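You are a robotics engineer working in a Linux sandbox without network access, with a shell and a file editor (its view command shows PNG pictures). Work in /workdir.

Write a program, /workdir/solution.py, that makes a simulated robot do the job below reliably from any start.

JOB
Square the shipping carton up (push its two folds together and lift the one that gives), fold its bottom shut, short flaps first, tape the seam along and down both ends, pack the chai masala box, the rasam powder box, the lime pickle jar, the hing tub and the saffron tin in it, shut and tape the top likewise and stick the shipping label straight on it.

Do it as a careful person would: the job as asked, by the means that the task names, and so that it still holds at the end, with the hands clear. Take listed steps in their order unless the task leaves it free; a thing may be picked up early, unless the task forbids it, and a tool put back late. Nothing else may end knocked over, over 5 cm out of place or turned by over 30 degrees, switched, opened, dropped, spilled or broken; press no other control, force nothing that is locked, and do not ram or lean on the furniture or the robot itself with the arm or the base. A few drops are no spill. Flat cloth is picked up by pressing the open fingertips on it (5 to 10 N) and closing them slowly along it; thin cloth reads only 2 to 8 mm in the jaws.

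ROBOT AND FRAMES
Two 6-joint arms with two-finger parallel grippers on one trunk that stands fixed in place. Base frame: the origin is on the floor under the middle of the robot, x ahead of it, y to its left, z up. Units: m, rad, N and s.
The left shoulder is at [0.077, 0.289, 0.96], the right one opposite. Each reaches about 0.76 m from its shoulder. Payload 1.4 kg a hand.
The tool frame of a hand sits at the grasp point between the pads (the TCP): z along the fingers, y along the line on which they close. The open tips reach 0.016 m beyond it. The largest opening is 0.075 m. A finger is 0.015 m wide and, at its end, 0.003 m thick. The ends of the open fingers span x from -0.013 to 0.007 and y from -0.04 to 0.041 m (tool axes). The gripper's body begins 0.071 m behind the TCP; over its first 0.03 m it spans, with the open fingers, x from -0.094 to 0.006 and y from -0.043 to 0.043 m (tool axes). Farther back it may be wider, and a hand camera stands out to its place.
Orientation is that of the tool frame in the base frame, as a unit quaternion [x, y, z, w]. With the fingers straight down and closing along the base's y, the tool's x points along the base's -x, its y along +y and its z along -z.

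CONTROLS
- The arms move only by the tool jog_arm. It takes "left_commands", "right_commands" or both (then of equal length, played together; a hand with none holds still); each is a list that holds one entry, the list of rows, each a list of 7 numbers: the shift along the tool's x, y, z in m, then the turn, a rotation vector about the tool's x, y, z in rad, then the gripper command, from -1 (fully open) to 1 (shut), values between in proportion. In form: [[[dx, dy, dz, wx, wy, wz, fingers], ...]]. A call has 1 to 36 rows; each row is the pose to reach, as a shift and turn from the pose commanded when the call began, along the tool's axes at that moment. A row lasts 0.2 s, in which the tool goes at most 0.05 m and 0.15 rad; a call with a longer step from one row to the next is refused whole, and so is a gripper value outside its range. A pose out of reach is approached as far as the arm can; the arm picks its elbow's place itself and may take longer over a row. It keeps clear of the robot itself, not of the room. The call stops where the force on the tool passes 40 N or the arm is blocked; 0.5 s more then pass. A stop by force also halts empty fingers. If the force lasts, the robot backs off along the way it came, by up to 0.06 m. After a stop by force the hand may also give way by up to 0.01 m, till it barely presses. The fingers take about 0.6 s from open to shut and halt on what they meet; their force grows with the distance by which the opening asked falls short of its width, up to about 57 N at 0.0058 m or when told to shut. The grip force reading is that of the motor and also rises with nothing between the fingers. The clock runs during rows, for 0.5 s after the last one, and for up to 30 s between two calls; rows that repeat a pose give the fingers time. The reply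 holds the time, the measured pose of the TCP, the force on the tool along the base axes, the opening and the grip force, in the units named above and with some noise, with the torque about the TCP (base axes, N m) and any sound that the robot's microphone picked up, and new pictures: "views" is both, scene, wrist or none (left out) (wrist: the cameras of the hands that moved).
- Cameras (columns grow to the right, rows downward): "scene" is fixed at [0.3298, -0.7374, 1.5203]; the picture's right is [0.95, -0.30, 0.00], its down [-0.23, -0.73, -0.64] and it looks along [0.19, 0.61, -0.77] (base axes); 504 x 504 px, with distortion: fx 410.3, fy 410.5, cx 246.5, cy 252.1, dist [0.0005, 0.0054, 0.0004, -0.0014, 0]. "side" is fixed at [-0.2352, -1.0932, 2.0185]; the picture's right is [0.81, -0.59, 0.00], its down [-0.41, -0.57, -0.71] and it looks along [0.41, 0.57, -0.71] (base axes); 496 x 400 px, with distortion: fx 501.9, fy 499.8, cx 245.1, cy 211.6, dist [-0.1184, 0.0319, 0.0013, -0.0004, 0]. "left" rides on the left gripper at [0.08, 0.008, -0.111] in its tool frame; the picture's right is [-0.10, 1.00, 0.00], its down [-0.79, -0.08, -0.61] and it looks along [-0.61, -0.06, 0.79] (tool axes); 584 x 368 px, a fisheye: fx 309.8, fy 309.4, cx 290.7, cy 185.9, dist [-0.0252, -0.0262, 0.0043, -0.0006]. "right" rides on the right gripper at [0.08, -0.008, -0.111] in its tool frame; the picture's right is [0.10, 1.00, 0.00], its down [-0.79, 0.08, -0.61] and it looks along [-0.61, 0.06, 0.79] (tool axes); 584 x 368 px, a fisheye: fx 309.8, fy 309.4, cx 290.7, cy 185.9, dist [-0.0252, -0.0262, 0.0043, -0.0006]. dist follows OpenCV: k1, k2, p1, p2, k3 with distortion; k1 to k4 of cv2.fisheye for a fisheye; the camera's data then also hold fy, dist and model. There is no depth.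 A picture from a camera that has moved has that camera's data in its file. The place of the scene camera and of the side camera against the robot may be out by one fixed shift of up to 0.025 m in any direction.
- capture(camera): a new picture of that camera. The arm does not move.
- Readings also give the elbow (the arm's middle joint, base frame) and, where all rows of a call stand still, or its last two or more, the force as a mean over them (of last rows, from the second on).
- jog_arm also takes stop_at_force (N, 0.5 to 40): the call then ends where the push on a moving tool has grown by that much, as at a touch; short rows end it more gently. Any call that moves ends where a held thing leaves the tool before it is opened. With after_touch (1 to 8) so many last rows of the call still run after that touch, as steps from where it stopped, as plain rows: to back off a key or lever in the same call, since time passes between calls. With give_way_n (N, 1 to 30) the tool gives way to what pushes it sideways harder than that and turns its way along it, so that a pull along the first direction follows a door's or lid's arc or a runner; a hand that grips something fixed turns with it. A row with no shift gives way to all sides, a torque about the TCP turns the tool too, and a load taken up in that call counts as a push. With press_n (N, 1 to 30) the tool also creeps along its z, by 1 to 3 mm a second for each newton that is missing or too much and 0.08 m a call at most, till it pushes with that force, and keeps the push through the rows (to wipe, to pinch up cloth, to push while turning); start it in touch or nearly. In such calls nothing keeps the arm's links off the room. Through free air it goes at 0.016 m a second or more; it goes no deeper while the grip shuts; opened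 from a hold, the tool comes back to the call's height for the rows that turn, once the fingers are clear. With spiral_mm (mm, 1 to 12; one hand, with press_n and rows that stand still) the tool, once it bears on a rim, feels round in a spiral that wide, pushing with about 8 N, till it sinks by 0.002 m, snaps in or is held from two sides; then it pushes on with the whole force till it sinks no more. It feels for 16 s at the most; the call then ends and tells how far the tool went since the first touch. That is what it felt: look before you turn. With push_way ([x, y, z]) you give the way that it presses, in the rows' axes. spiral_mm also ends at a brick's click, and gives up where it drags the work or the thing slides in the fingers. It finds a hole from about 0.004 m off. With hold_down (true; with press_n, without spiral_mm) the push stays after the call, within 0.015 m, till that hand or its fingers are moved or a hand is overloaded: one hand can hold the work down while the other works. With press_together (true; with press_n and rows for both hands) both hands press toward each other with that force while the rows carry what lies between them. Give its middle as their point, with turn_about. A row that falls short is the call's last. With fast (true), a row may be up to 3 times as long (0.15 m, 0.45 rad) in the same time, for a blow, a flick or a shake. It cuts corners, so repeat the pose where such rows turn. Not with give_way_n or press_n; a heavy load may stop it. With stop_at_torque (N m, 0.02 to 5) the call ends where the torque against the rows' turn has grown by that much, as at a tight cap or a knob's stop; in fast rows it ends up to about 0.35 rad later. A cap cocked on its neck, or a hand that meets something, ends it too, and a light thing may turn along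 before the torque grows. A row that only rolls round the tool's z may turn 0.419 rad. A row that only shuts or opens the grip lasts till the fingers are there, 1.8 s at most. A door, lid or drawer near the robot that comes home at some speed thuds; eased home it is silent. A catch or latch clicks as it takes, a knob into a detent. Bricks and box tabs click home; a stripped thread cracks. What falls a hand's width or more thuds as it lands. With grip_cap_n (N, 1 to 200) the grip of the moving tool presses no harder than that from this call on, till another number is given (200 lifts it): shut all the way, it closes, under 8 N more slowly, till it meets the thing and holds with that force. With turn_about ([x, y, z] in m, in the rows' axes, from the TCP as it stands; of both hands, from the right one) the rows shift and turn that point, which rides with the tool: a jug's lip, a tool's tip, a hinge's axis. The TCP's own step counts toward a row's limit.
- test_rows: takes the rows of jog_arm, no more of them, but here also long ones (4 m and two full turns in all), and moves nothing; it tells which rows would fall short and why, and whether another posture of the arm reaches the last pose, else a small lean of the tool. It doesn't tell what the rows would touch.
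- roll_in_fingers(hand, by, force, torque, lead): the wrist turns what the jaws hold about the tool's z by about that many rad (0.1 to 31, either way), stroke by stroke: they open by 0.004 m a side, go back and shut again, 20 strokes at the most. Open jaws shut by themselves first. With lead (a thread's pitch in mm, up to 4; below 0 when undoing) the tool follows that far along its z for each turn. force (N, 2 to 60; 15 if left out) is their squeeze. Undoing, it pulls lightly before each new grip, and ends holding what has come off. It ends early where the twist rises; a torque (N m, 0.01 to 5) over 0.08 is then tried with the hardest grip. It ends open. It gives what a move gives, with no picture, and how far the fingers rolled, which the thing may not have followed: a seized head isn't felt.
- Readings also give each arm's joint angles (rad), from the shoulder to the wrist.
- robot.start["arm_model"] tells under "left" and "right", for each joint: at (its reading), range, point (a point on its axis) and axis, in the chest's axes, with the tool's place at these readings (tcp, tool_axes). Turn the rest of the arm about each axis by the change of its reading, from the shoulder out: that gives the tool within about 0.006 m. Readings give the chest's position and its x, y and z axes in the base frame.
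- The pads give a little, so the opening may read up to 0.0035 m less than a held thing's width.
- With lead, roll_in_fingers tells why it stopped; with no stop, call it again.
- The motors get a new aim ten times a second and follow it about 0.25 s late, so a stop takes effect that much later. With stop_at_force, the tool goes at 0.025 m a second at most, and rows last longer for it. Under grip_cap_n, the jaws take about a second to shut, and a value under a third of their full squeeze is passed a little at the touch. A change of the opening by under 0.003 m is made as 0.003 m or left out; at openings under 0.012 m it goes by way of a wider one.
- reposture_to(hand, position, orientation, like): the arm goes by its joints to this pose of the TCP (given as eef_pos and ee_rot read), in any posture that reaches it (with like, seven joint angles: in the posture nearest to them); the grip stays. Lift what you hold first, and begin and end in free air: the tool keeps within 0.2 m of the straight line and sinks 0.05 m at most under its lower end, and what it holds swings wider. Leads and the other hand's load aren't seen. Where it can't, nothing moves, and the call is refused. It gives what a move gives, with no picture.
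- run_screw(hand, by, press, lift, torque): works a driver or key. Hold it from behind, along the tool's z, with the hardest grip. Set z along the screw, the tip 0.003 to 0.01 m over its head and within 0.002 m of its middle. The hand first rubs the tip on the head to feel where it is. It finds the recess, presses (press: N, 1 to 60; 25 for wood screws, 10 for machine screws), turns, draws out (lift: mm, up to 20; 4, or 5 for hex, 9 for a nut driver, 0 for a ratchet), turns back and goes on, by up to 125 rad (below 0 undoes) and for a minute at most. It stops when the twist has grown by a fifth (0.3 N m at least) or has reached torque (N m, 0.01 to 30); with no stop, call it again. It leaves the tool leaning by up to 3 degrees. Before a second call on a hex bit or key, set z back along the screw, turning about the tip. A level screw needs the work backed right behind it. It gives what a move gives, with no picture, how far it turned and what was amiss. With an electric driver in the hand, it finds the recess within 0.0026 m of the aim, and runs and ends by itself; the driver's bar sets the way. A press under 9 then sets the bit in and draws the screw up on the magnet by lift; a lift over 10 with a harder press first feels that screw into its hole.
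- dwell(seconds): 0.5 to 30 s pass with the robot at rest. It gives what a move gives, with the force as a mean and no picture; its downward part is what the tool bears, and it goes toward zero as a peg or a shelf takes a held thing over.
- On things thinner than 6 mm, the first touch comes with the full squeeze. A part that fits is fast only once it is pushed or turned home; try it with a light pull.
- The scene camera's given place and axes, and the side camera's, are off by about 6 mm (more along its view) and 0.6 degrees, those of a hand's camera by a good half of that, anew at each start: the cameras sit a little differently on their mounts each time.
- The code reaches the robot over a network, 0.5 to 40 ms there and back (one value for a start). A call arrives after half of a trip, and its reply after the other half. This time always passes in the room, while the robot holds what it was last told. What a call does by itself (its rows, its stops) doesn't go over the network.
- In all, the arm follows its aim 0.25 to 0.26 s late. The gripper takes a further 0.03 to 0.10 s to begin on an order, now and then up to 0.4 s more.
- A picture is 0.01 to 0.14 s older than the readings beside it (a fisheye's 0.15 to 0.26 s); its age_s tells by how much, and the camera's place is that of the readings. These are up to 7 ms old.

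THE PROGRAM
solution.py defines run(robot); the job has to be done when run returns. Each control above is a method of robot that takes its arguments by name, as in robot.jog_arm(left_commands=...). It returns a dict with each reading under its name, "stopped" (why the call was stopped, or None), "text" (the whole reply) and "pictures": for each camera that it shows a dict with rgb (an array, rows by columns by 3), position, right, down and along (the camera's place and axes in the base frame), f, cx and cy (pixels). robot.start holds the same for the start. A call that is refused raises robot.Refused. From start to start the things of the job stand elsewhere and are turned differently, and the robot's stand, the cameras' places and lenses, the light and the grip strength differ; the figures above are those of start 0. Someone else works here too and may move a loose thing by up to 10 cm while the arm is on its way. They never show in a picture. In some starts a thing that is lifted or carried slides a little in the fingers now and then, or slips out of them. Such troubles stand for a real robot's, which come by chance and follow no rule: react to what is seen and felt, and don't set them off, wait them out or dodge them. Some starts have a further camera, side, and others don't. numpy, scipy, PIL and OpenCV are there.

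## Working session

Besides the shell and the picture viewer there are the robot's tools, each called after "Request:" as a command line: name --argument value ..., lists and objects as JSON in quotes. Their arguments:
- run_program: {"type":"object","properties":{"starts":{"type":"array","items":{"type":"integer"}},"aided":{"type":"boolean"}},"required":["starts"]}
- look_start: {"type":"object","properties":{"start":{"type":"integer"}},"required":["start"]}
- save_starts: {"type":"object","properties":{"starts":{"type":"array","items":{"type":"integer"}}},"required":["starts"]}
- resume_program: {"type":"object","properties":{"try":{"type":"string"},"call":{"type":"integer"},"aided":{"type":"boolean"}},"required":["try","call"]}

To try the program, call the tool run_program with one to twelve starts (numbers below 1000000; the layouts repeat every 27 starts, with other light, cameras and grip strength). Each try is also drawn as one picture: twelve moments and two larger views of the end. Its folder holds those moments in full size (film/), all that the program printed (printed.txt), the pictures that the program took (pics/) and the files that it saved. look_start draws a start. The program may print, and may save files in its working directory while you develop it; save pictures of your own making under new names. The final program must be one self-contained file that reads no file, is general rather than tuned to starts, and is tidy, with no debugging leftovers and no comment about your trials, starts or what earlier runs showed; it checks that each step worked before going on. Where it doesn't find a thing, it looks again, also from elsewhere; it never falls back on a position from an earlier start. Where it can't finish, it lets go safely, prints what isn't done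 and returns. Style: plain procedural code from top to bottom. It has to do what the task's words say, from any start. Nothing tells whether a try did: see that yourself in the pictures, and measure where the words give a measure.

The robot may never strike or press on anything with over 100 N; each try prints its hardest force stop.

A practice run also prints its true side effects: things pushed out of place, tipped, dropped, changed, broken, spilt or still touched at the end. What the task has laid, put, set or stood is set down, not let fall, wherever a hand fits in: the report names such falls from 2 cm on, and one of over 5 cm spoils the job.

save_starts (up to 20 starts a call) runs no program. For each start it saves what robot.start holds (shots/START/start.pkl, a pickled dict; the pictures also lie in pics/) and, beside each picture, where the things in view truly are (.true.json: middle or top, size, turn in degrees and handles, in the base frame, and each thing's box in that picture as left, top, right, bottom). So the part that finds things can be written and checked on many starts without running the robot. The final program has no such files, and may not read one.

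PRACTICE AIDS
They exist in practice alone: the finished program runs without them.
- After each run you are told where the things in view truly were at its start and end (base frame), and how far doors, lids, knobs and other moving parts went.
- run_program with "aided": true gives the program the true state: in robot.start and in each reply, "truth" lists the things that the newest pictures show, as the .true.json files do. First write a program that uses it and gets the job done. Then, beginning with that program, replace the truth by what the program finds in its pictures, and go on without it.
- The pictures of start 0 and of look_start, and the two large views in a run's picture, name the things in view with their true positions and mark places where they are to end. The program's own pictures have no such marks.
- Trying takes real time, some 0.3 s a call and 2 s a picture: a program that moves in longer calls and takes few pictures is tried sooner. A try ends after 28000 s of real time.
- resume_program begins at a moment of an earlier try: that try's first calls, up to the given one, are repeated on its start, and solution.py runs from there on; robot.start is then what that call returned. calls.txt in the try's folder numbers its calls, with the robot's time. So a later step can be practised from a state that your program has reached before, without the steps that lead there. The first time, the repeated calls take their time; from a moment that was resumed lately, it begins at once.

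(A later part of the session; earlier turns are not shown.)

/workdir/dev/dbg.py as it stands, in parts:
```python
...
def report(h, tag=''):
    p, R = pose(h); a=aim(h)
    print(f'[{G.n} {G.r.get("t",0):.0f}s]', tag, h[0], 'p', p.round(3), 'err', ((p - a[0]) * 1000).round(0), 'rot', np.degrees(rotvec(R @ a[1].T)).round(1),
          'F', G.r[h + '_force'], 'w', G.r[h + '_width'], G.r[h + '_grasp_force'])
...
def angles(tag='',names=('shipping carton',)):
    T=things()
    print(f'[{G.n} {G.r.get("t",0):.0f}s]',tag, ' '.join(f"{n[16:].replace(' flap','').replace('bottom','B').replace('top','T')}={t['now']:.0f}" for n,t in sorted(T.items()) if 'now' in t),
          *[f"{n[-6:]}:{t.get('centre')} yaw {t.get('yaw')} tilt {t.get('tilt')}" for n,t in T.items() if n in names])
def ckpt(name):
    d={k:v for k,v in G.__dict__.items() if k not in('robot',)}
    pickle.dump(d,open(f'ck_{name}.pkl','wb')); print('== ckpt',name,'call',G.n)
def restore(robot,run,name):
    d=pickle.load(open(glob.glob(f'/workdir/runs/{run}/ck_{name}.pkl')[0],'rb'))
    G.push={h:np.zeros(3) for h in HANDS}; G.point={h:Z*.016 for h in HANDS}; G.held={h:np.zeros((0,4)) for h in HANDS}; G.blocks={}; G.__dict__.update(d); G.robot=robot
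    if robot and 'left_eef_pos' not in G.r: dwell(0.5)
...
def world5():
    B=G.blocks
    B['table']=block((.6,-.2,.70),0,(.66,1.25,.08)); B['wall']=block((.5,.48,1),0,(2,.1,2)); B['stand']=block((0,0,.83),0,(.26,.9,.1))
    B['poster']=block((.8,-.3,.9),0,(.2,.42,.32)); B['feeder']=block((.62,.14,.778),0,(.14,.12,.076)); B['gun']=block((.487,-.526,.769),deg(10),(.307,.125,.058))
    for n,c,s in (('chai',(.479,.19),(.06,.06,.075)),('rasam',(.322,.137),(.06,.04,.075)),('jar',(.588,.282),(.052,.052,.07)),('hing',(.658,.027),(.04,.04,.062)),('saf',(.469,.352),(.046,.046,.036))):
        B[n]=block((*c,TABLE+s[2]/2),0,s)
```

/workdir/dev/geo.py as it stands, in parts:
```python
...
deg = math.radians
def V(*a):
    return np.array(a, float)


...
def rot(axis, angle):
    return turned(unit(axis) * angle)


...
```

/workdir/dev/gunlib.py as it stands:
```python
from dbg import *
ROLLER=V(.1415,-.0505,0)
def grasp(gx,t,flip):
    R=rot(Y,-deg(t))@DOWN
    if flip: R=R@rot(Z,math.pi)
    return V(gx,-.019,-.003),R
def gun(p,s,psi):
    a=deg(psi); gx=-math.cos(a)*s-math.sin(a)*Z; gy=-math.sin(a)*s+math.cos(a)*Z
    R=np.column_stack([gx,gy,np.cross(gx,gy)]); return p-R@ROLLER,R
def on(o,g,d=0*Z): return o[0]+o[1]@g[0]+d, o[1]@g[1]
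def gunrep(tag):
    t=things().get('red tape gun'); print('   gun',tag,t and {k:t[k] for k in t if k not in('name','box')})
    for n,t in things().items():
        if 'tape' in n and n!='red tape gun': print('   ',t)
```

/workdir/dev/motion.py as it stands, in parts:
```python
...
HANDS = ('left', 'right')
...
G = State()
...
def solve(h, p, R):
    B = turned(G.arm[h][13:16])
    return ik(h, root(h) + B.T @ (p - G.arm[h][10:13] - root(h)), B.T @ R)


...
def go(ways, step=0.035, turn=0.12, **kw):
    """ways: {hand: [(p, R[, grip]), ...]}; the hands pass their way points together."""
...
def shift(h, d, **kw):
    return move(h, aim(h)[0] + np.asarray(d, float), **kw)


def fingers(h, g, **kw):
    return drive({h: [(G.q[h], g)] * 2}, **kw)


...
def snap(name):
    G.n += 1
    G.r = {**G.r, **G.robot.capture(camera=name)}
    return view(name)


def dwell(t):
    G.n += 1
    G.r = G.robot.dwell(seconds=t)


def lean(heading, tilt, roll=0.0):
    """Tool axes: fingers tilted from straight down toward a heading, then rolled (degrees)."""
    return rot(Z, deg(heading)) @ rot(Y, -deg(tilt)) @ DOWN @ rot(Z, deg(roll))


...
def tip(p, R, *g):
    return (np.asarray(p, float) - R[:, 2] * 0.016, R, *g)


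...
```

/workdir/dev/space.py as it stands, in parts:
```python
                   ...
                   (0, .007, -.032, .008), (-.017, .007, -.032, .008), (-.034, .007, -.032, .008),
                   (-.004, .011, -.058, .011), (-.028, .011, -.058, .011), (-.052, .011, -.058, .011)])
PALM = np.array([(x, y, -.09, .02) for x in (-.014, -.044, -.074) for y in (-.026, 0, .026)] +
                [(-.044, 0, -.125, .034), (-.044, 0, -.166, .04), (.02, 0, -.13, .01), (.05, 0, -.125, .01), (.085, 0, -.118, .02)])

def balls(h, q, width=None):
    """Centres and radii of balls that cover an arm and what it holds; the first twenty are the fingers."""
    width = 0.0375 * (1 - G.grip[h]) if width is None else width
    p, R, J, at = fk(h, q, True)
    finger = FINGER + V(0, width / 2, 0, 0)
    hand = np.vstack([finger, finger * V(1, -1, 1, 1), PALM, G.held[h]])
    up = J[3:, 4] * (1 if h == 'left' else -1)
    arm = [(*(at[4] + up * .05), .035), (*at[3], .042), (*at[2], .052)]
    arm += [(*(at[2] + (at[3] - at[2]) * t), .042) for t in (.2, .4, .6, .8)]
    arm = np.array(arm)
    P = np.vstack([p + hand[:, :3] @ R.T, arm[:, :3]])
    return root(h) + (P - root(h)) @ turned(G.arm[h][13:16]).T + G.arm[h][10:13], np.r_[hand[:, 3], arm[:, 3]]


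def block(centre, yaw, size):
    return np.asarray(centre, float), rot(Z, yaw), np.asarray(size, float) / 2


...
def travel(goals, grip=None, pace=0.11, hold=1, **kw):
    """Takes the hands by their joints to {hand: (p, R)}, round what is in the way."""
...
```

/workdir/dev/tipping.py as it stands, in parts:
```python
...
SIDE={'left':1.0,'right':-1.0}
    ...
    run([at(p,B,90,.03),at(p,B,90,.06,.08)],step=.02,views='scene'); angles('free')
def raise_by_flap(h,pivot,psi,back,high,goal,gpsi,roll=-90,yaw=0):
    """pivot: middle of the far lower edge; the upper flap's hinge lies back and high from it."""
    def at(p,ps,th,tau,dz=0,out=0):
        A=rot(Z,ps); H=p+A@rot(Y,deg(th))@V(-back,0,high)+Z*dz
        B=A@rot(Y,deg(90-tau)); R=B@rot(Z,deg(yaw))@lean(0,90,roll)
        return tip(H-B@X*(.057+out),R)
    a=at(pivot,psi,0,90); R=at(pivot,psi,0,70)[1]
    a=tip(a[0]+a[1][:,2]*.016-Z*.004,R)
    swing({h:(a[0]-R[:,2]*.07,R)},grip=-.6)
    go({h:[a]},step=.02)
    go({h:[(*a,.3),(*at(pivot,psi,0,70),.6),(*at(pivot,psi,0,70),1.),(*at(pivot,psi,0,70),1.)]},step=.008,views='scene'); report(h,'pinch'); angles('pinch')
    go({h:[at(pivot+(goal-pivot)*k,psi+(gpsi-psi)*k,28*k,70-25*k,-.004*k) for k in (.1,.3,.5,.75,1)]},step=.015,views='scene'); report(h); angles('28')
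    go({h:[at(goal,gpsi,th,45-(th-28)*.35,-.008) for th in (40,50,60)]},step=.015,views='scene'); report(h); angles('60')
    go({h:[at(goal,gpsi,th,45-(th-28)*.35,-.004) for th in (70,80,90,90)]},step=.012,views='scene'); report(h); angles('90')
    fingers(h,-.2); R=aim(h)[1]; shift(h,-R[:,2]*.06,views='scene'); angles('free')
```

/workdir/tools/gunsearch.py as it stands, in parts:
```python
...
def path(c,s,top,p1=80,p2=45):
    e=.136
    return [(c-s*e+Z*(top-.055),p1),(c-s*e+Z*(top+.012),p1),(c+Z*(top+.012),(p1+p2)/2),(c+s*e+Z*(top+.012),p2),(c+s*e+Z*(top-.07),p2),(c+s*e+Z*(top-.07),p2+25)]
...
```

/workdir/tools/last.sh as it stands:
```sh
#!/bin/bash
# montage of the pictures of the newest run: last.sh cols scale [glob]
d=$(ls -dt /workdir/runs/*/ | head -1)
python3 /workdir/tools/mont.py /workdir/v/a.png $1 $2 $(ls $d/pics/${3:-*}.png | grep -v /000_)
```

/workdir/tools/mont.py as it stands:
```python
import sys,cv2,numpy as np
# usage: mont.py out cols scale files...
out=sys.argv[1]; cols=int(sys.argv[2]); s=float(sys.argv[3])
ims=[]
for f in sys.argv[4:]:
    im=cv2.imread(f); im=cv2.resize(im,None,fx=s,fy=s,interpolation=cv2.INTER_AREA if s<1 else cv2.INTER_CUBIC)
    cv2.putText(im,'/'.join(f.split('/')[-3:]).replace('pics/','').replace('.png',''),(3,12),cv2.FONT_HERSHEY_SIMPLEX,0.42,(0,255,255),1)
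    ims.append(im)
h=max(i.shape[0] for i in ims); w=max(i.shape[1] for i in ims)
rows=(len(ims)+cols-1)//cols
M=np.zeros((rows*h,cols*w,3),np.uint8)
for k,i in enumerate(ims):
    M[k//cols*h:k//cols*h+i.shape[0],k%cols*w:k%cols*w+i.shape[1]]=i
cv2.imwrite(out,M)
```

View /workdir/v/a.png

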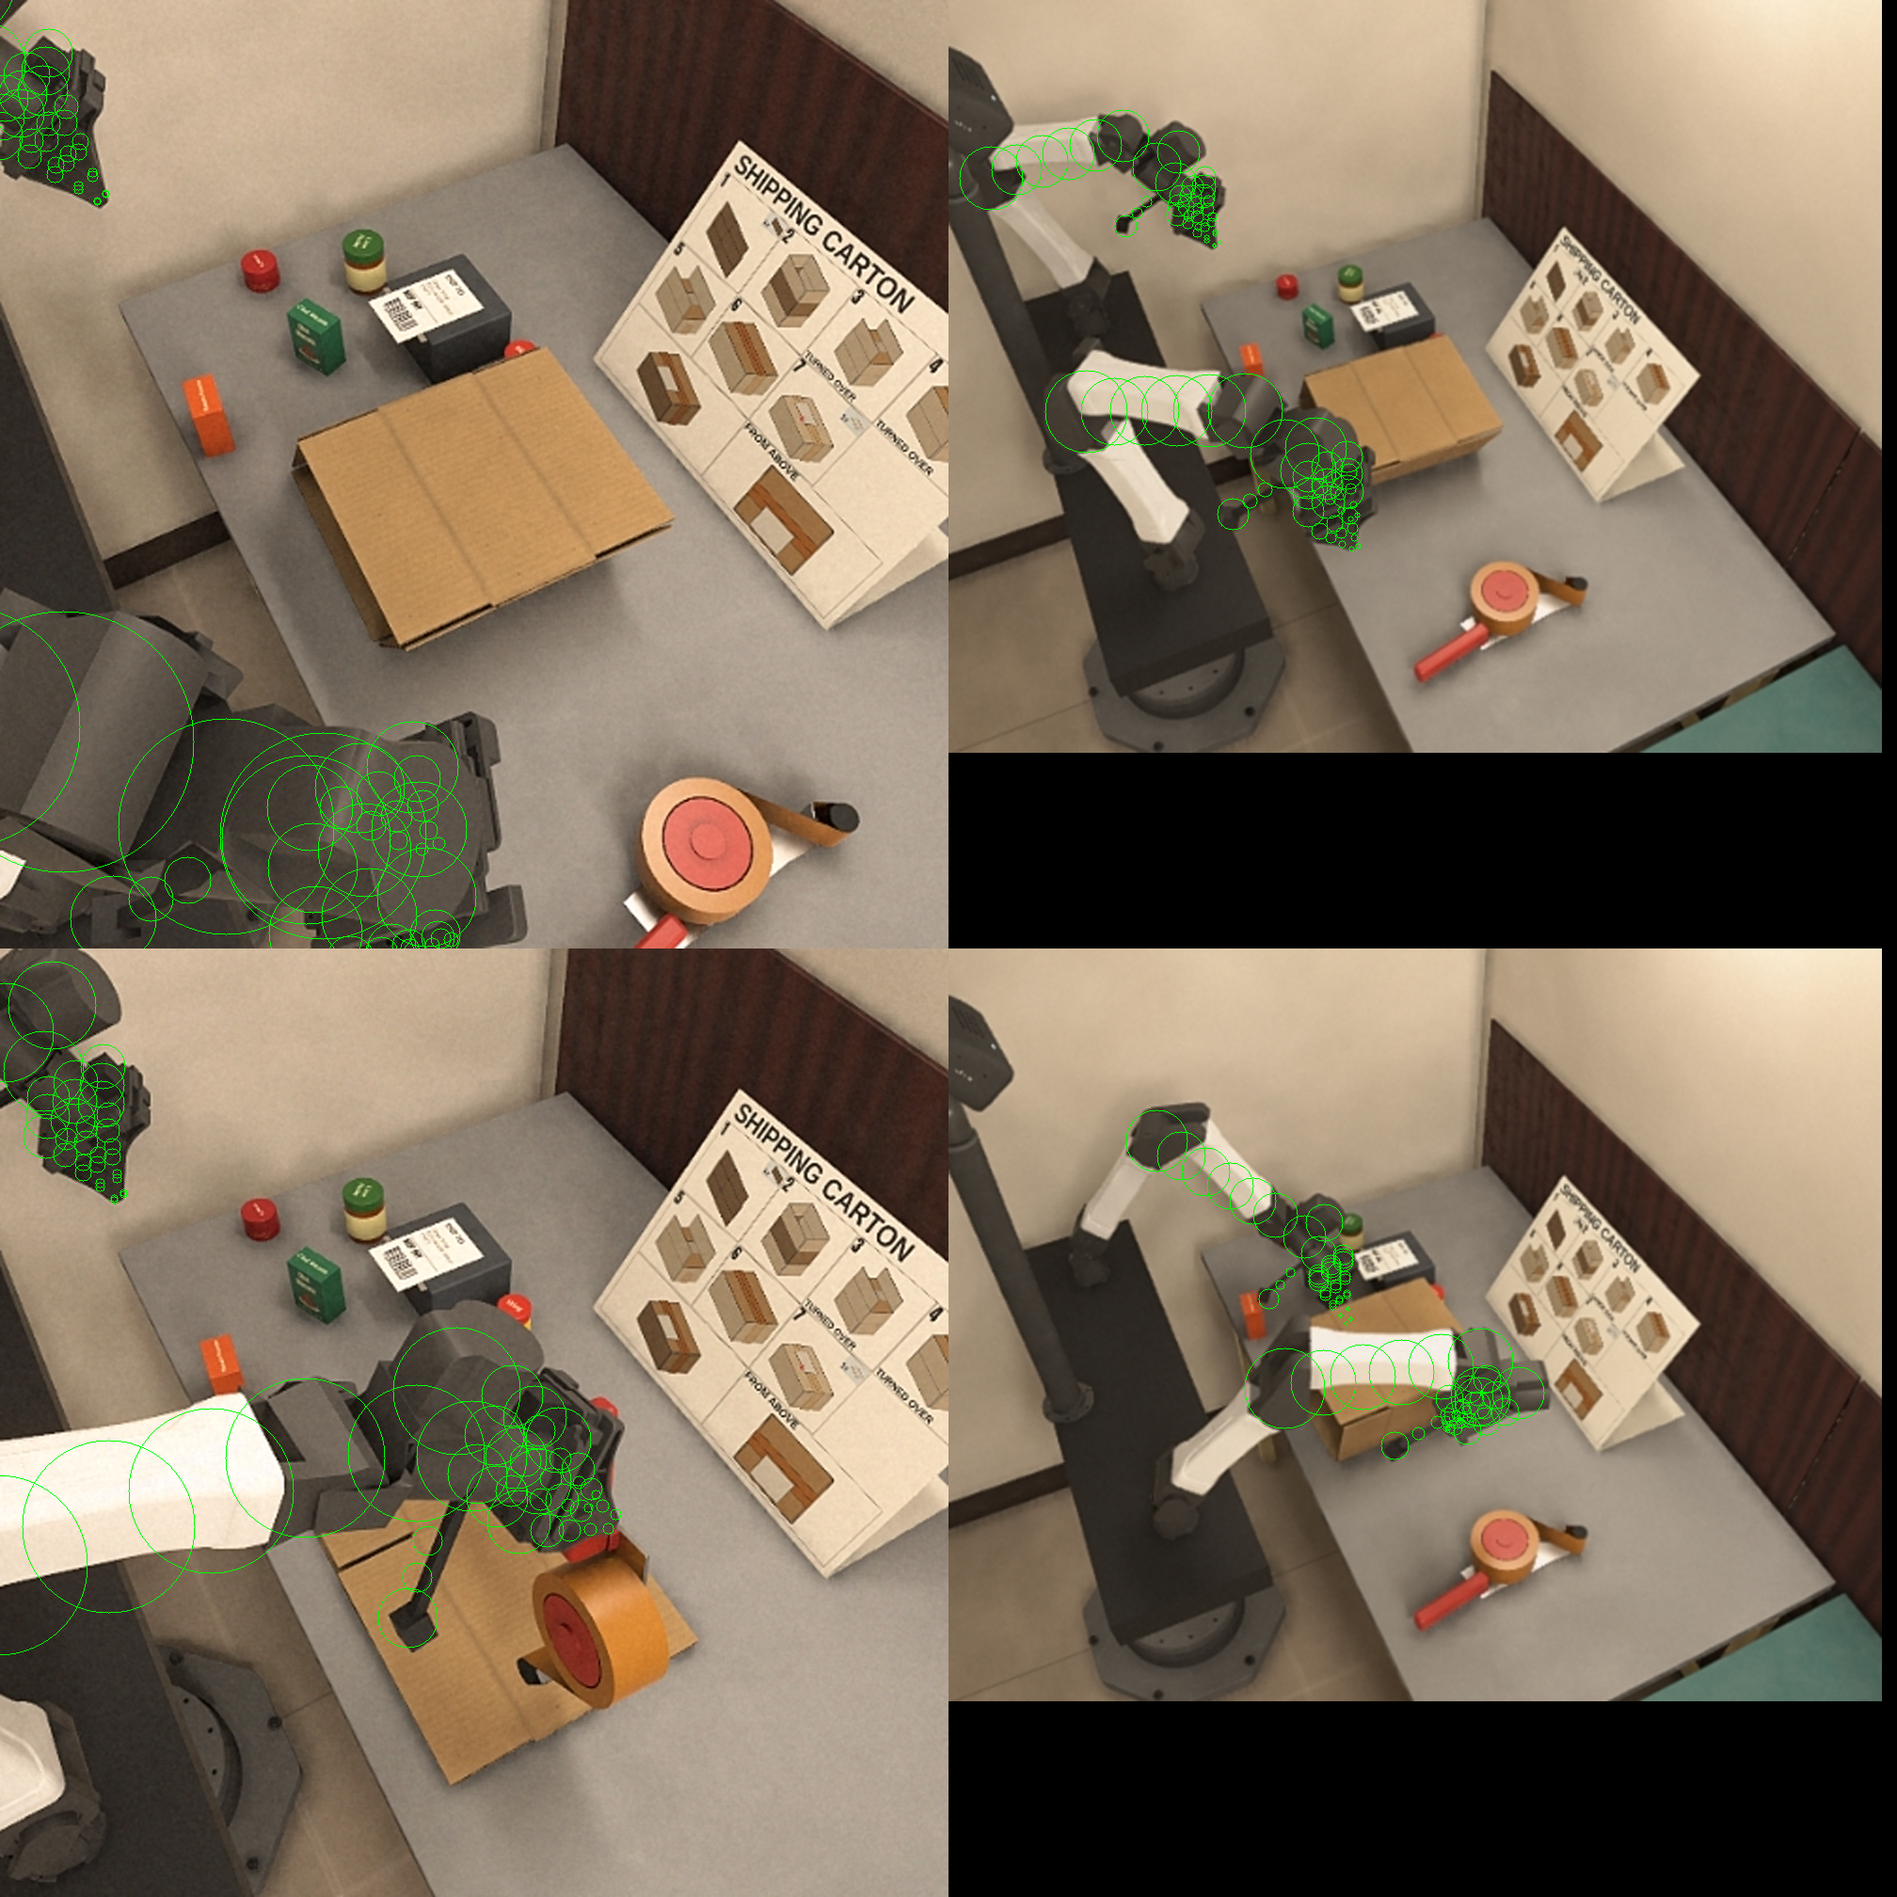

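```bash
cd /workdir; python3 - <<'EOF'
s=open('/workdir/dev/space.py').read()
s=s.replace("(-.052, .011, -.058, .011)])","(-.052, .011, -.058, .011), (-.08, .011, -.07, .012)])").replace("(.02, 0, -.13, .01), (.05, 0, -.125, .01), (.085, 0, -.118, .02)","(.02, 0, -.14, .01), (.052, 0, -.128, .01), (.085, 0, -.116, .019)").replace("the first twenty are the fingers","the first 22 are the fingers")
open('/workdir/dev/space.py','w').write(s)
s=open('/workdir/dev/tipping.py').read()
s=s[:s.index('def raise_by_flap')]
s+='''def flap_way(pivot,psi,back,high,goal,gpsi,tau0,tau1,tau2,yaw,roll):
    """pivot: middle of the far lower edge; the upper flap's hinge lies back and high from it."""
    def at(p,ps,th,tau,bend=None,dz=0,off=0,g=1.0):
        A=rot(Z,ps); H=p+A@rot(Y,deg(th))@V(-back,0,high)+Z*dz
        B=A@rot(Y,deg(90-tau)); R=B@rot(Z,deg(yaw))@lean(0,90,roll)
        edge=H-A@rot(Y,deg(90-tau if bend is None else bend))@X*.085
        return tip(edge+B@V(.028,0,off),R,g)
    a=at(pivot,psi,0,tau0,0,0,.012,-1.0)
    reach=[(a[0]-a[1][:,2]*.06+Z*0,a[1],-1.0),a]
    reach[0]=(a[0]-rot(Z,psi)@X*.06,a[1],-1.0)
    pinch=[at(pivot,psi,0,tau0,(90-tau0)*.6,0,.01,.2),at(pivot,psi,0,tau0,None,0,0,.7),at(pivot,psi,0,tau0)]
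    drag=[at(pivot+(goal-pivot)*k,psi+(gpsi-psi)*k,28*k,tau0+(tau1-tau0)*k,None,-.004*k) for k in (.1,.3,.5,.75,1)]
    over=[at(goal,gpsi,th,tau1+(tau2-tau1)*(th-28)/62,None,-.006) for th in (40,50,60,70,80,90)]
    return reach,pinch,drag,over
def raise_by_flap(h,*a):
    reach,pinch,drag,over=flap_way(*a)
    travel({h:reach[0]},grip=-1.0); go({h:reach[1:]},step=.02)
    go({h:pinch+pinch[-1:]*2},step=.008,views='scene'); report(h,'pinch'); angles('pinch')
    go({h:drag},step=.015,views='scene'); report(h); angles('28')
    go({h:over[:3]},step=.015,views='scene'); report(h); angles('60')
    go({h:over[3:]},step=.012,views='scene'); report(h); angles('90')
    fingers(h,-.6); shift(h,Z*.05-X*.02,views='scene'); angles('free')
'''
open('/workdir/dev/tipping.py','w').write(s)
EOF
cat > tools/s1.py <<'EOF'
from t import *
from tipping import *
import itertools
restore(None,'021_start5','sq'); world5()
for px,py,gx,gy in ((.609,-.147,.40,-.2),(.609,-.147,.40,-.12),(.62,-.22,.40,-.2),(.58,-.2,.40,-.2)):
  for h in HANDS:
    res=[]
    for tau0,tau1,tau2,yaw,roll in itertools.product((50,60),(35,50),(20,35),(-40,-25,-10,0,15,30),(-90,90)):
        w=sum(flap_way(V(px,py,.745),0,.183,.16,V(gx,gy,.74),0,tau0,tau1,tau2,yaw,roll),[])
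        m=min(solve(h,*e[:2])[1] for e in w); res.append((round(m,2),tau0,tau1,tau2,yaw,roll))
    res.sort(reverse=True); print(px,py,gx,gy,h,[tuple(map(float,r)) for r in res[:3]])
EOF
cd tools; python3 s1.py
```

```text
0.609 -0.147 0.4 -0.2 left [(-0.05, 60.0, 50.0, 35.0, -40.0, 90.0), (-0.05, 60.0, 35.0, 35.0, -40.0, 90.0), (-0.05, 50.0, 50.0, 35.0, -40.0, 90.0)]
0.609 -0.147 0.4 -0.2 right [(0.51, 60.0, 50.0, 35.0, -10.0, -90.0), (0.51, 50.0, 50.0, 35.0, -10.0, -90.0), (0.47, 50.0, 50.0, 35.0, 0.0, -90.0)]
0.609 -0.147 0.4 -0.12 left [(0.86, 60.0, 50.0, 35.0, -40.0, 90.0), (0.86, 60.0, 35.0, 35.0, -40.0, 90.0), (0.86, 50.0, 50.0, 35.0, -40.0, 90.0)]
0.609 -0.147 0.4 -0.12 right [(0.47, 50.0, 50.0, 35.0, 0.0, -90.0), (0.47, 50.0, 35.0, 35.0, 0.0, -90.0), (0.44, 60.0, 50.0, 35.0, -10.0, -90.0)]
0.62 -0.22 0.4 -0.2 left [(-0.05, 60.0, 50.0, 35.0, -40.0, 90.0), (-0.05, 60.0, 35.0, 35.0, -40.0, 90.0), (-0.05, 50.0, 50.0, 35.0, -40.0, 90.0)]
0.62 -0.22 0.4 -0.2 right [(0.38, 50.0, 50.0, 35.0, -10.0, -90.0), (0.38, 50.0, 35.0, 35.0, -10.0, -90.0), (0.34, 50.0, 50.0, 20.0, -10.0, -90.0)]
0.58 -0.2 0.4 -0.2 left [(-0.05, 60.0, 50.0, 35.0, -40.0, 90.0), (-0.05, 60.0, 35.0, 35.0, -40.0, 90.0), (-0.05, 50.0, 50.0, 35.0, -40.0, 90.0)]
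0.58 -0.2 0.4 -0.2 right [(0.43, 50.0, 50.0, 35.0, -10.0, -90.0), (0.38, 50.0, 35.0, 35.0, -10.0, -90.0), (0.35, 60.0, 50.0, 35.0, -10.0, -90.0)]
```

```bash
cd /workdir; cat > solution.py <<'EOF'
import sys; sys.path.insert(0, '/workdir/dev')
from tipping import *
def run(robot):
    restore(robot,'021_start5','sq'); world5()
    G.blocks['carton']=block((.476,-.126,.825),deg(2),(.272,.3,.17))
    travel({'left': (V(0.3, 0.2, 1.05), lean(-20, 35))})
    raise_by_flap('right',V(.609,-.147,.745),deg(2),.183,.16,V(.40,-.2,.74),0,55,48,30,-10,-90)
    G.blocks['carton']=block((.48,-.2,.876),0,(.19,.3,.272))
    travel({'right': (V(0.28, -0.52, 1.0), lean(-30, 35))},views='scene'); angles('end'); snap('side')
    ckpt('stand')
EOF
```

```text
(no output)
```

Request:
resume_program --try "021_start5" --call 37 --aided true

```text
start 5: the program ran to its end; ended at 149 s after 11 calls; force stops 0; side effects: none; picture: runs/029_start5/film.png
truly, at the start (base frame, m): shipping carton middle [0.478, -0.105, 0.742], turned -90.0 degrees; chai masala box middle [0.479, 0.19, 0.777], turned -68.0 degrees; shipping carton inside top [0.433, -0.105, 0.828], turned -90.0 degrees; rasam powder box middle [0.333, 0.112, 0.777], turned 81.0 degrees; lime pickle jar middle [0.588, 0.282, 0.775], turned -138.0 degrees; hing tub middle [0.658, 0.027, 0.771], turned -71.0 degrees; saffron tin middle [0.469, 0.352, 0.758], turned 96.0 degrees; shipping label middle [0.603, 0.14, 0.815], turned -90.0 degrees; shipping carton left bottom flap middle [0.388, -0.07, 0.749], turned to 0.0 degrees (shut 90.0, open 0.0); shipping carton front bottom flap middle [0.384, -0.105, 0.742], turned to 0.0 degrees (shut 90.0, open 0.0); shipping carton left wall middle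 [0.478, -0.07, 0.749], turned to 2.0 degrees (shut 90.0, open 0.0); shipping carton back bottom flap middle [0.384, -0.275, 0.752], turned to 0.0 degrees (shut 90.0, open 0.0); shipping carton right bottom flap middle [0.388, -0.31, 0.745], turned to -0.0 degrees (shut 90.0, open 0.0); shipping carton back wall middle [0.478, -0.275, 0.752], turned to 178.0 degrees (shut 90.0, open 0.0); label feeder middle [0.629, 0.14, 0.777], turned -90.0 degrees; shipping carton left top flap middle [0.568, -0.07, 0.749], turned to 0.0 degrees (shut 90.0, open 0.0)
truly, at the end (base frame, m): shipping carton middle [0.39, -0.127, 0.876], turned -92.0 degrees; chai masala box middle [0.479, 0.19, 0.777], turned -68.0 degrees; shipping carton inside top [0.477, -0.129, 0.921], turned -92.0 degrees; rasam powder box middle [0.322, 0.137, 0.777], turned 82.0 degrees; lime pickle jar middle [0.588, 0.282, 0.775], turned -138.0 degrees; hing tub middle [0.658, 0.027, 0.771], turned -71.0 degrees; saffron tin middle [0.469, 0.352, 0.758], turned 96.0 degrees; shipping label middle [0.603, 0.14, 0.815], turned -90.0 degrees; shipping carton right bottom flap middle [0.464, -0.286, 0.966], turned to -1.4 degrees (shut 90.0, open 0.0); shipping carton left bottom flap middle [0.473, -0.042, 0.966], turned to 0.0 degrees (shut 90.0, open 0.0); shipping carton right wall middle [0.464, -0.285, 0.876], turned to 66.3 degrees (shut 90.0, open 0.0); red tape gun middle [0.487, -0.526, 0.769], turned 10.0 degrees; shipping carton front bottom flap middle [0.39, -0.127, 0.97], turned to 0.7 degrees (shut 90.0, open 0.0); shipping carton left wall middle [0.473, -0.042, 0.876], turned to 66.3 degrees (shut 90.0, open 0.0); shipping carton right top flap middle [0.464, -0.284, 0.787], turned to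 0.5 degrees (shut 90.0, open 0.0); shipping carton left top flap middle [0.473, -0.041, 0.787], turned to -0.6 degrees (shut 90.0, open 0.0)
truly, parts that move: shipping carton left bottom flap turns from 90 (shut) to 0 (open) degrees: 0 at the start, 0 to 0 on the way, 0 at the end; shipping carton front bottom flap turns from 90 (shut) to 0 (open) degrees: 0 at the start, 0 to 0.8 on the way, 0.7 at the end; shipping carton left wall turns from 90 (shut) to 0 (open) degrees: 2 at the start, 2 to 72.5 on the way, 66.3 at the end; shipping carton back bottom flap turns from 90 (shut) to 0 (open) degrees: 0 at the start, -20.6 to 23.3 on the way, 7.8 at the end; shipping carton right bottom flap turns from 90 (shut) to 0 (open) degrees: -0 at the start, -8.7 to -0 on the way, -1.4 at the end; shipping carton back wall turns from 90 (shut) to 0 (open) degrees: 178 at the start, 107.5 to 178 on the way, 113.7 at the end; shipping carton left top flap turns from 90 (shut) to 0 (open) degrees: 0 at the start, -0.6 to 0 on the way, -0.6 at the end; shipping carton front top flap turns from 90 (shut) to 0 (open) degrees: 0.3 at the start, 0.3 to 0.3 on the way, 0.3 at the end
[41 133s] pinch r p [ 0.378 -0.15   0.957] err [12.  3. 10.] rot [ 1.2 -2.1 -1.1] F [0.1, 0.0, -1.7] w 0.0038 13.9
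[41 133s] pinch back B=-21 back T=0 back wall=113 front B=1 left B=0 left wall=67 right B=-0 right T=0 right wall=67 carton:[0.468, -0.087, 0.755] yaw -90.0 tilt 8
[42 136s]  r p [ 0.27  -0.193  1.013] err [11.  4.  1.] rot [ 0.9 -0.7 -0.5] F [1.1, -1.1, -2.7] w 0.0032 10.0
[42 136s] 28 back B=-12 back T=0 back wall=114 front B=1 left B=0 left wall=66 right B=-0 right wall=66 carton:[0.296, -0.127, 0.8] yaw -91.0 tilt 28
[43 139s]  r p [ 0.409 -0.198  1.037] err [ 8. -0.  8.] rot [-0.1 -1.9 -0.8] F [-5.3, -1.9, -0.3] w 0.0032 10.4
[43 139s] 60 back B=1 back T=0 back wall=116 front B=1 left B=0 left wall=64 right B=-0 right T=0 right wall=64 carton:[0.365, -0.126, 0.842] yaw -91.0 tilt 51
[44 142s]  r p [ 0.538 -0.201  1.006] err [15. -4. 26.] rot [-0.2 -5.1 -0.6] F [-5.0, -1.8, 2.9] w 0.0041 14.1
[44 142s] 90 back B=23 back T=0 back wall=117 front B=1 left B=0 left wall=63 right B=-9 right T=0 right wall=63 carton:[0.429, -0.126, 0.874] yaw -90.0 tilt 82
[46 144s] free back B=8 back T=0 back wall=114 front B=1 left B=0 left wall=66 right B=-1 right T=0 right wall=66 carton:[0.39, -0.127, 0.876] yaw -92.0 tilt 90
[47 149s] end front B=1 left B=0 left T=-1 left wall=66 right B=-1 right T=0 right wall=66 carton:[0.39, -0.127, 0.876] yaw -92.0 tilt 90
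== ckpt stand call 48
```

```bash
cd /workdir; tools/last.sh 4 0.8
```

```text
(no output)
```

View /workdir/v/a.png

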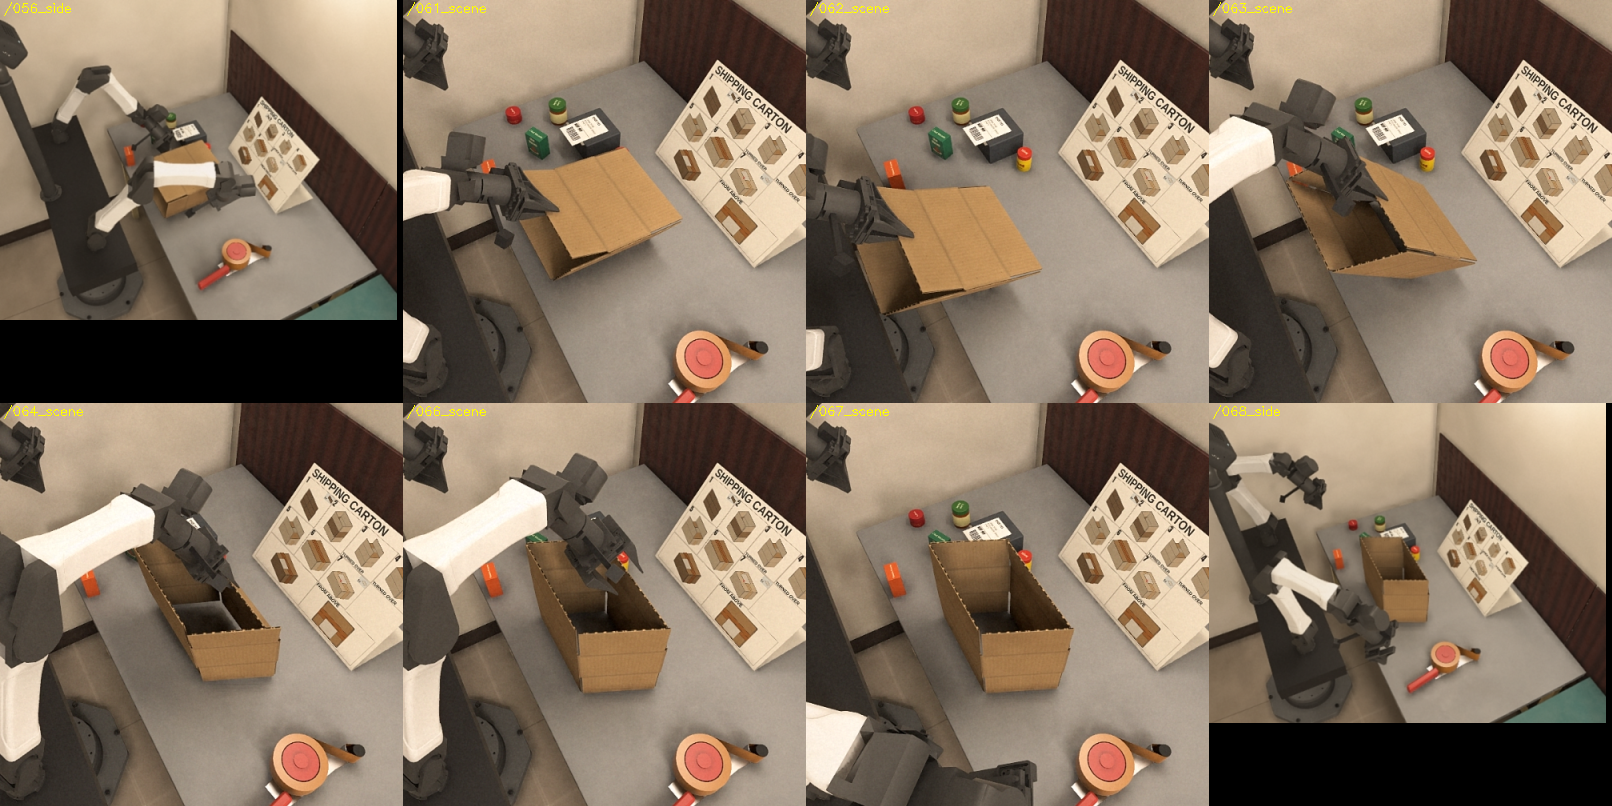

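```bash
cd /workdir
cat > dev/folding.py <<'EOF'
from tipping import *
def short_pose(h,c,psi,ph,a,pitch,d=.06,out=0.0,dv=0.0,roll=0):
    """c: middle of the rim"""
    A=rot(Z,psi); s=SIDE[h]; f=deg(ph); n=V(0,s*math.cos(f),math.sin(f)); t=V(0,-s*math.sin(f),math.cos(f))
    return tip(c+A@(V(dv,s*.12,-.004)+t*d+n*(.006+out)), A@lean(-90*s,a,roll)@rot(X,deg(pitch)*s*(1 if roll==0 else -1)))
EOF
cat > tools/s1.py <<'EOF'
from t import *
from folding import *
import itertools
restore(None,'029_start5','stand'); 
print(short_pose('left',V(0,0,0),0,0,40,20)[1],short_pose('right',V(0,0,0),0,0,40,20)[1])
for c,psi in ((V(.468,-.163,.927),0),(V(.468,-.163,.927),-15),(V(.43,-.12,.927),-10),(V(.468,-.163,.846),0),(V(.468,-.163,.846),-15)):
  for h in HANDS:
    res=[]
    for a,pitch,roll in itertools.product((30,40,50,60),(-20,-10,0,10,20),(0,180)):
        w=[short_pose(h,c,deg(psi),ph,a,pitch,roll=roll) for ph in (-20,0,45,90,125)]
        m=min(solve(h,*e[:2])[1] for e in w); res.append((round(float(m),2),a,pitch,roll))
    res.sort(reverse=True); print(c,psi,h,res[:3],[r for r in res if r[2]==0][:3])
EOF
cd tools; python3 s1.py
```

```text
[[-0.      0.9397 -0.342 ]
 [ 0.766  -0.2198 -0.604 ]
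 [-0.6428 -0.262  -0.7198]] [[-0.     -0.9397 -0.342 ]
 [-0.766  -0.2198  0.604 ]
 [-0.6428  0.262  -0.7198]]
[ 0.468 -0.163  0.927] 0 left [(1.08, 50, -20, 0), (0.95, 60, -20, 0), (0.92, 50, -10, 0)] [(0.62, 60, 0, 0), (0.59, 50, 0, 0), (-0.03, 40, 0, 0)]
[ 0.468 -0.163  0.927] 0 right [(0.5, 30, -20, 0), (0.46, 40, -20, 0), (0.45, 40, -20, 180)] [(-0.06, 30, 0, 180), (-0.08, 30, 0, 0), (-0.12, 40, 0, 180)]
[ 0.468 -0.163  0.927] -15 left [(0.84, 50, -20, 0), (0.68, 60, -20, 0), (0.66, 40, -20, 0)] [(-0.03, 60, 0, 180), (-0.1, 50, 0, 180), (-0.2, 60, 0, 0)]
[ 0.468 -0.163  0.927] -15 right [(0.77, 40, -20, 0), (0.72, 30, -20, 0), (0.71, 50, -20, 0)] [(0.24, 40, 0, 180), (0.24, 30, 0, 180), (0.22, 50, 0, 180)]
[ 0.43  -0.12   0.927] -10 left [(0.88, 50, -20, 0), (0.86, 40, -20, 0), (0.72, 60, -20, 0)] [(0.43, 60, 0, 0), (0.3, 50, 0, 0), (0.14, 40, 0, 0)]
[ 0.43  -0.12   0.927] -10 right [(0.75, 40, -20, 0), (0.72, 30, -20, 0), (0.66, 50, -20, 0)] [(0.27, 40, 0, 180), (0.27, 30, 0, 180), (0.25, 50, 0, 180)]
[ 0.468 -0.163  0.846] 0 left [(1.22, 40, -20, 0), (1.08, 50, -20, 0), (0.97, 40, -10, 0)] [(0.78, 50, 0, 0), (0.66, 40, 0, 0), (0.62, 60, 0, 0)]
[ 0.468 -0.163  0.846] 0 right [(0.53, 30, -10, 180), (0.5, 30, -20, 0), (0.47, 40, -10, 180)] [(0.25, 30, 0, 0), (0.24, 30, 0, 180), (0.17, 40, 0, 0)]
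[ 0.468 -0.163  0.846] -15 left [(0.98, 40, -20, 0), (0.84, 50, -20, 0), (0.81, 30, -20, 0)] [(0.3, 60, 0, 0), (0.17, 40, 0, 180), (0.16, 50, 0, 180)]
[ 0.468 -0.163  0.846] -15 right [(0.77, 30, -20, 0), (0.72, 30, -10, 0), (0.69, 40, -20, 0)] [(0.51, 40, 0, 0), (0.51, 30, 0, 0), (0.46, 50, 0, 180)]
```

```bash
cd /workdir; cat > solution.py <<'EOF'
import sys; sys.path.insert(0, '/workdir/dev')
from folding import *
def run(robot):
    restore(robot,'029_start5','stand')
    c=V(.468,-.163,.927); psi=deg(-2)
    G.blocks['carton']=block((.468,-.163,.876),psi,(.17,.31,.272))
    at=lambda ph,**k:{h:short_pose(h,c,psi,ph,38,-20,dv=-.02*SIDE[h],**k) for h in HANDS}
    def run(L,**kw): go({h:[s[h] for s in L] for h in HANDS},step=.012,views='scene',**kw)
    travel(at(0,out=.05),grip=1.0)
    run([at(0),at(15),at(30)]); angles('30')
    run([at(45),at(60)]); angles('60')
    run([at(75),at(90)]); angles('90')
    for h in HANDS: report(h)
    run([at(90,out=.06)]); angles('free')
    run([at(60),at(90),at(105),at(120)]); angles('120')
    for h in HANDS: report(h)
    run([at(105),at(90),at(90,out=.06)]); angles('free')
    run([at(60),at(90),at(105),at(120),at(135,d=.055)]); angles('135')
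    run([at(105),at(90),at(90,out=.06)]); angles('free')
    dwell(5); snap('side'); angles('free')
    ckpt('short')
EOF
```

```text
(no output)
```

Request:
resume_program --try "029_start5" --call 48 --aided true

```text
start 5: the program ran to its end; ended at 177 s after 11 calls; force stops 0; side effects: none; picture: runs/030_start5/film.png
truly, at the start (base frame, m): shipping carton middle [0.478, -0.105, 0.742], turned -90.0 degrees; chai masala box middle [0.479, 0.19, 0.777], turned -68.0 degrees; shipping carton inside top [0.433, -0.105, 0.828], turned -90.0 degrees; rasam powder box middle [0.333, 0.112, 0.777], turned 81.0 degrees; lime pickle jar middle [0.588, 0.282, 0.775], turned -138.0 degrees; hing tub middle [0.658, 0.027, 0.771], turned -71.0 degrees; saffron tin middle [0.469, 0.352, 0.758], turned 96.0 degrees; shipping label middle [0.603, 0.14, 0.815], turned -90.0 degrees; shipping carton left bottom flap middle [0.388, -0.07, 0.749], turned to 0.0 degrees (shut 90.0, open 0.0); shipping carton front bottom flap middle [0.384, -0.105, 0.742], turned to 0.0 degrees (shut 90.0, open 0.0); shipping carton left wall middle [0.478, -0.07, 0.749], turned to 2.0 degrees (shut 90.0, open 0.0); shipping carton back bottom flap middle [0.384, -0.275, 0.752], turned to 0.0 degrees (shut 90.0, open 0.0); shipping carton right bottom flap middle [0.388, -0.31, 0.745], turned to -0.0 degrees (shut 90.0, open 0.0); shipping carton back wall middle [0.478, -0.275, 0.752], turned to 178.0 degrees (shut 90.0, open 0.0); label feeder middle [0.629, 0.14, 0.777], turned -90.0 degrees; shipping carton left top flap middle [0.568, -0.07, 0.749], turned to 0.0 degrees (shut 90.0, open 0.0)
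truly, at the end (base frame, m): shipping carton middle [0.464, -0.072, 0.876], turned -97.0 degrees; chai masala box middle [0.479, 0.19, 0.777], turned -68.0 degrees; rasam powder box middle [0.322, 0.137, 0.777], turned 82.0 degrees; lime pickle jar middle [0.588, 0.282, 0.775], turned -138.0 degrees; hing tub middle [0.672, 0.027, 0.771], turned -79.0 degrees; saffron tin middle [0.469, 0.352, 0.758], turned 96.0 degrees; shipping label middle [0.603, 0.14, 0.815], turned -90.0 degrees; shipping carton front bottom flap middle [0.465, -0.072, 0.97], turned to 1.1 degrees (shut 90.0, open 0.0); shipping carton right bottom flap middle [0.535, -0.194, 0.966], turned to 1.5 degrees (shut 90.0, open 0.0); shipping carton right wall middle [0.536, -0.195, 0.876], turned to 95.7 degrees (shut 90.0, open 0.0); shipping carton back bottom flap middle [0.632, -0.076, 0.97], turned to 7.7 degrees (shut 90.0, open 0.0); shipping carton left bottom flap middle [0.567, 0.047, 0.966], turned to -1.2 degrees (shut 90.0, open 0.0); shipping carton right top flap middle [0.535, -0.195, 0.786], turned to 0.4 degrees (shut 90.0, open 0.0); shipping carton front top flap middle [0.464, -0.072, 0.783], turned to 0.3 degrees (shut 90.0, open 0.0); shipping carton left wall middle [0.567, 0.047, 0.876], turned to 95.7 degrees (shut 90.0, open 0.0); shipping carton back wall middle [0.638, -0.077, 0.876], turned to 84.3 degrees (shut 90.0, open 0.0)
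truly, parts that move: shipping carton left bottom flap turns from 90 (shut) to 0 (open) degrees: 0 at the start, -1.2 to 2.4 on the way, -1.2 at the end; shipping carton front bottom flap turns from 90 (shut) to 0 (open) degrees: 0 at the start, 0 to 1.1 on the way, 1.1 at the end; shipping carton left wall turns from 90 (shut) to 0 (open) degrees: 2 at the start, 2 to 112.3 on the way, 95.7 at the end; shipping carton back bottom flap turns from 90 (shut) to 0 (open) degrees: 0 at the start, -20.6 to 23.3 on the way, 7.7 at the end; shipping carton right bottom flap turns from 90 (shut) to 0 (open) degrees: -0 at the start, -8.7 to 4 on the way, 1.5 at the end; shipping carton back wall turns from 90 (shut) to 0 (open) degrees: 178 at the start, 67.7 to 178 on the way, 84.3 at the end; shipping carton left top flap turns from 90 (shut) to 0 (open) degrees: 0 at the start, -0.6 to 0 on the way, -0.6 at the end; shipping carton front top flap turns from 90 (shut) to 0 (open) degrees: 0.3 at the start, 0.3 to 0.3 on the way, 0.3 at the end
[50 156s] 30 back B=8 back wall=94 front B=1 left B=2 left wall=86 right B=2 right T=0 right wall=86 carton:[0.404, -0.167, 0.876] yaw -89.0 tilt 90
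[51 158s] 60 back B=8 back wall=91 front B=1 left B=2 left wall=89 right B=2 right T=0 right wall=89 carton:[0.418, -0.175, 0.876] yaw -89.0 tilt 90
[52 159s] 90 back B=8 back wall=88 front B=1 left B=2 left wall=92 right B=2 right T=0 right wall=92 carton:[0.436, -0.189, 0.876] yaw -87.0 tilt 91
[52 159s]  l p [ 0.491 -0.048  1.   ] err [46. 44. 59.] rot [ 1.8 -8.7  9.3] F [-2.3, 14.1, 14.3] w 0.0 45.4
[52 159s]  r p [ 0.534 -0.312  0.993] err [ 54. -80.  52.] rot [-10.5 -15.1 -10.6] F [-0.6, -17.8, 11.5] w 0.0 42.7
[53 161s] free back B=8 back wall=68 front B=0 left B=-1 left wall=112 right B=4 right T=0 right wall=112 carton:[0.421, -0.204, 0.882] yaw -89.0 tilt 89
[54 163s] 120 back B=8 back wall=72 front B=1 front T=0 left wall=108 right B=4 right T=0 right wall=108 carton:[0.456, -0.086, 0.876] yaw -102.0 tilt 90
[54 163s]  l p [ 0.447 -0.096  0.917] err [ 2. -8.  7.] rot [-0.3 -0.4 -0.2] F [0.3, -0.9, 3.9] w 0.0 45.0
[54 163s]  r p [ 0.502 -0.244  0.928] err [22. -6. 18.] rot [-0.4 -5.7 -1. ] F [1.4, -0.1, 4.7] w 0.0 42.9
[55 166s] free back B=8 front B=1 front T=0 left B=-1 left wall=96 right B=1 right T=0 right wall=96 carton:[0.464, -0.072, 0.876] yaw -98.0 tilt 90
[56 169s] 135 back wall=84 front B=1 front T=0 left B=-1 left wall=96 right B=2 right T=0 right wall=96 carton:[0.464, -0.072, 0.876] yaw -97.0 tilt 90
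[57 171s] free back B=8 front B=1 front T=0 left B=-1 left wall=96 right B=2 right T=0 right wall=96 carton:[0.464, -0.072, 0.876] yaw -97.0 tilt 90
[59 177s] free back B=8 front B=1 front T=0 left B=-1 left wall=96 right B=2 right T=0 right wall=96 carton:[0.464, -0.072, 0.876] yaw -97.0 tilt 90
== ckpt short call 59
```

```bash
cd /workdir; tools/last.sh 5 0.7
```

```text
(no output)
```

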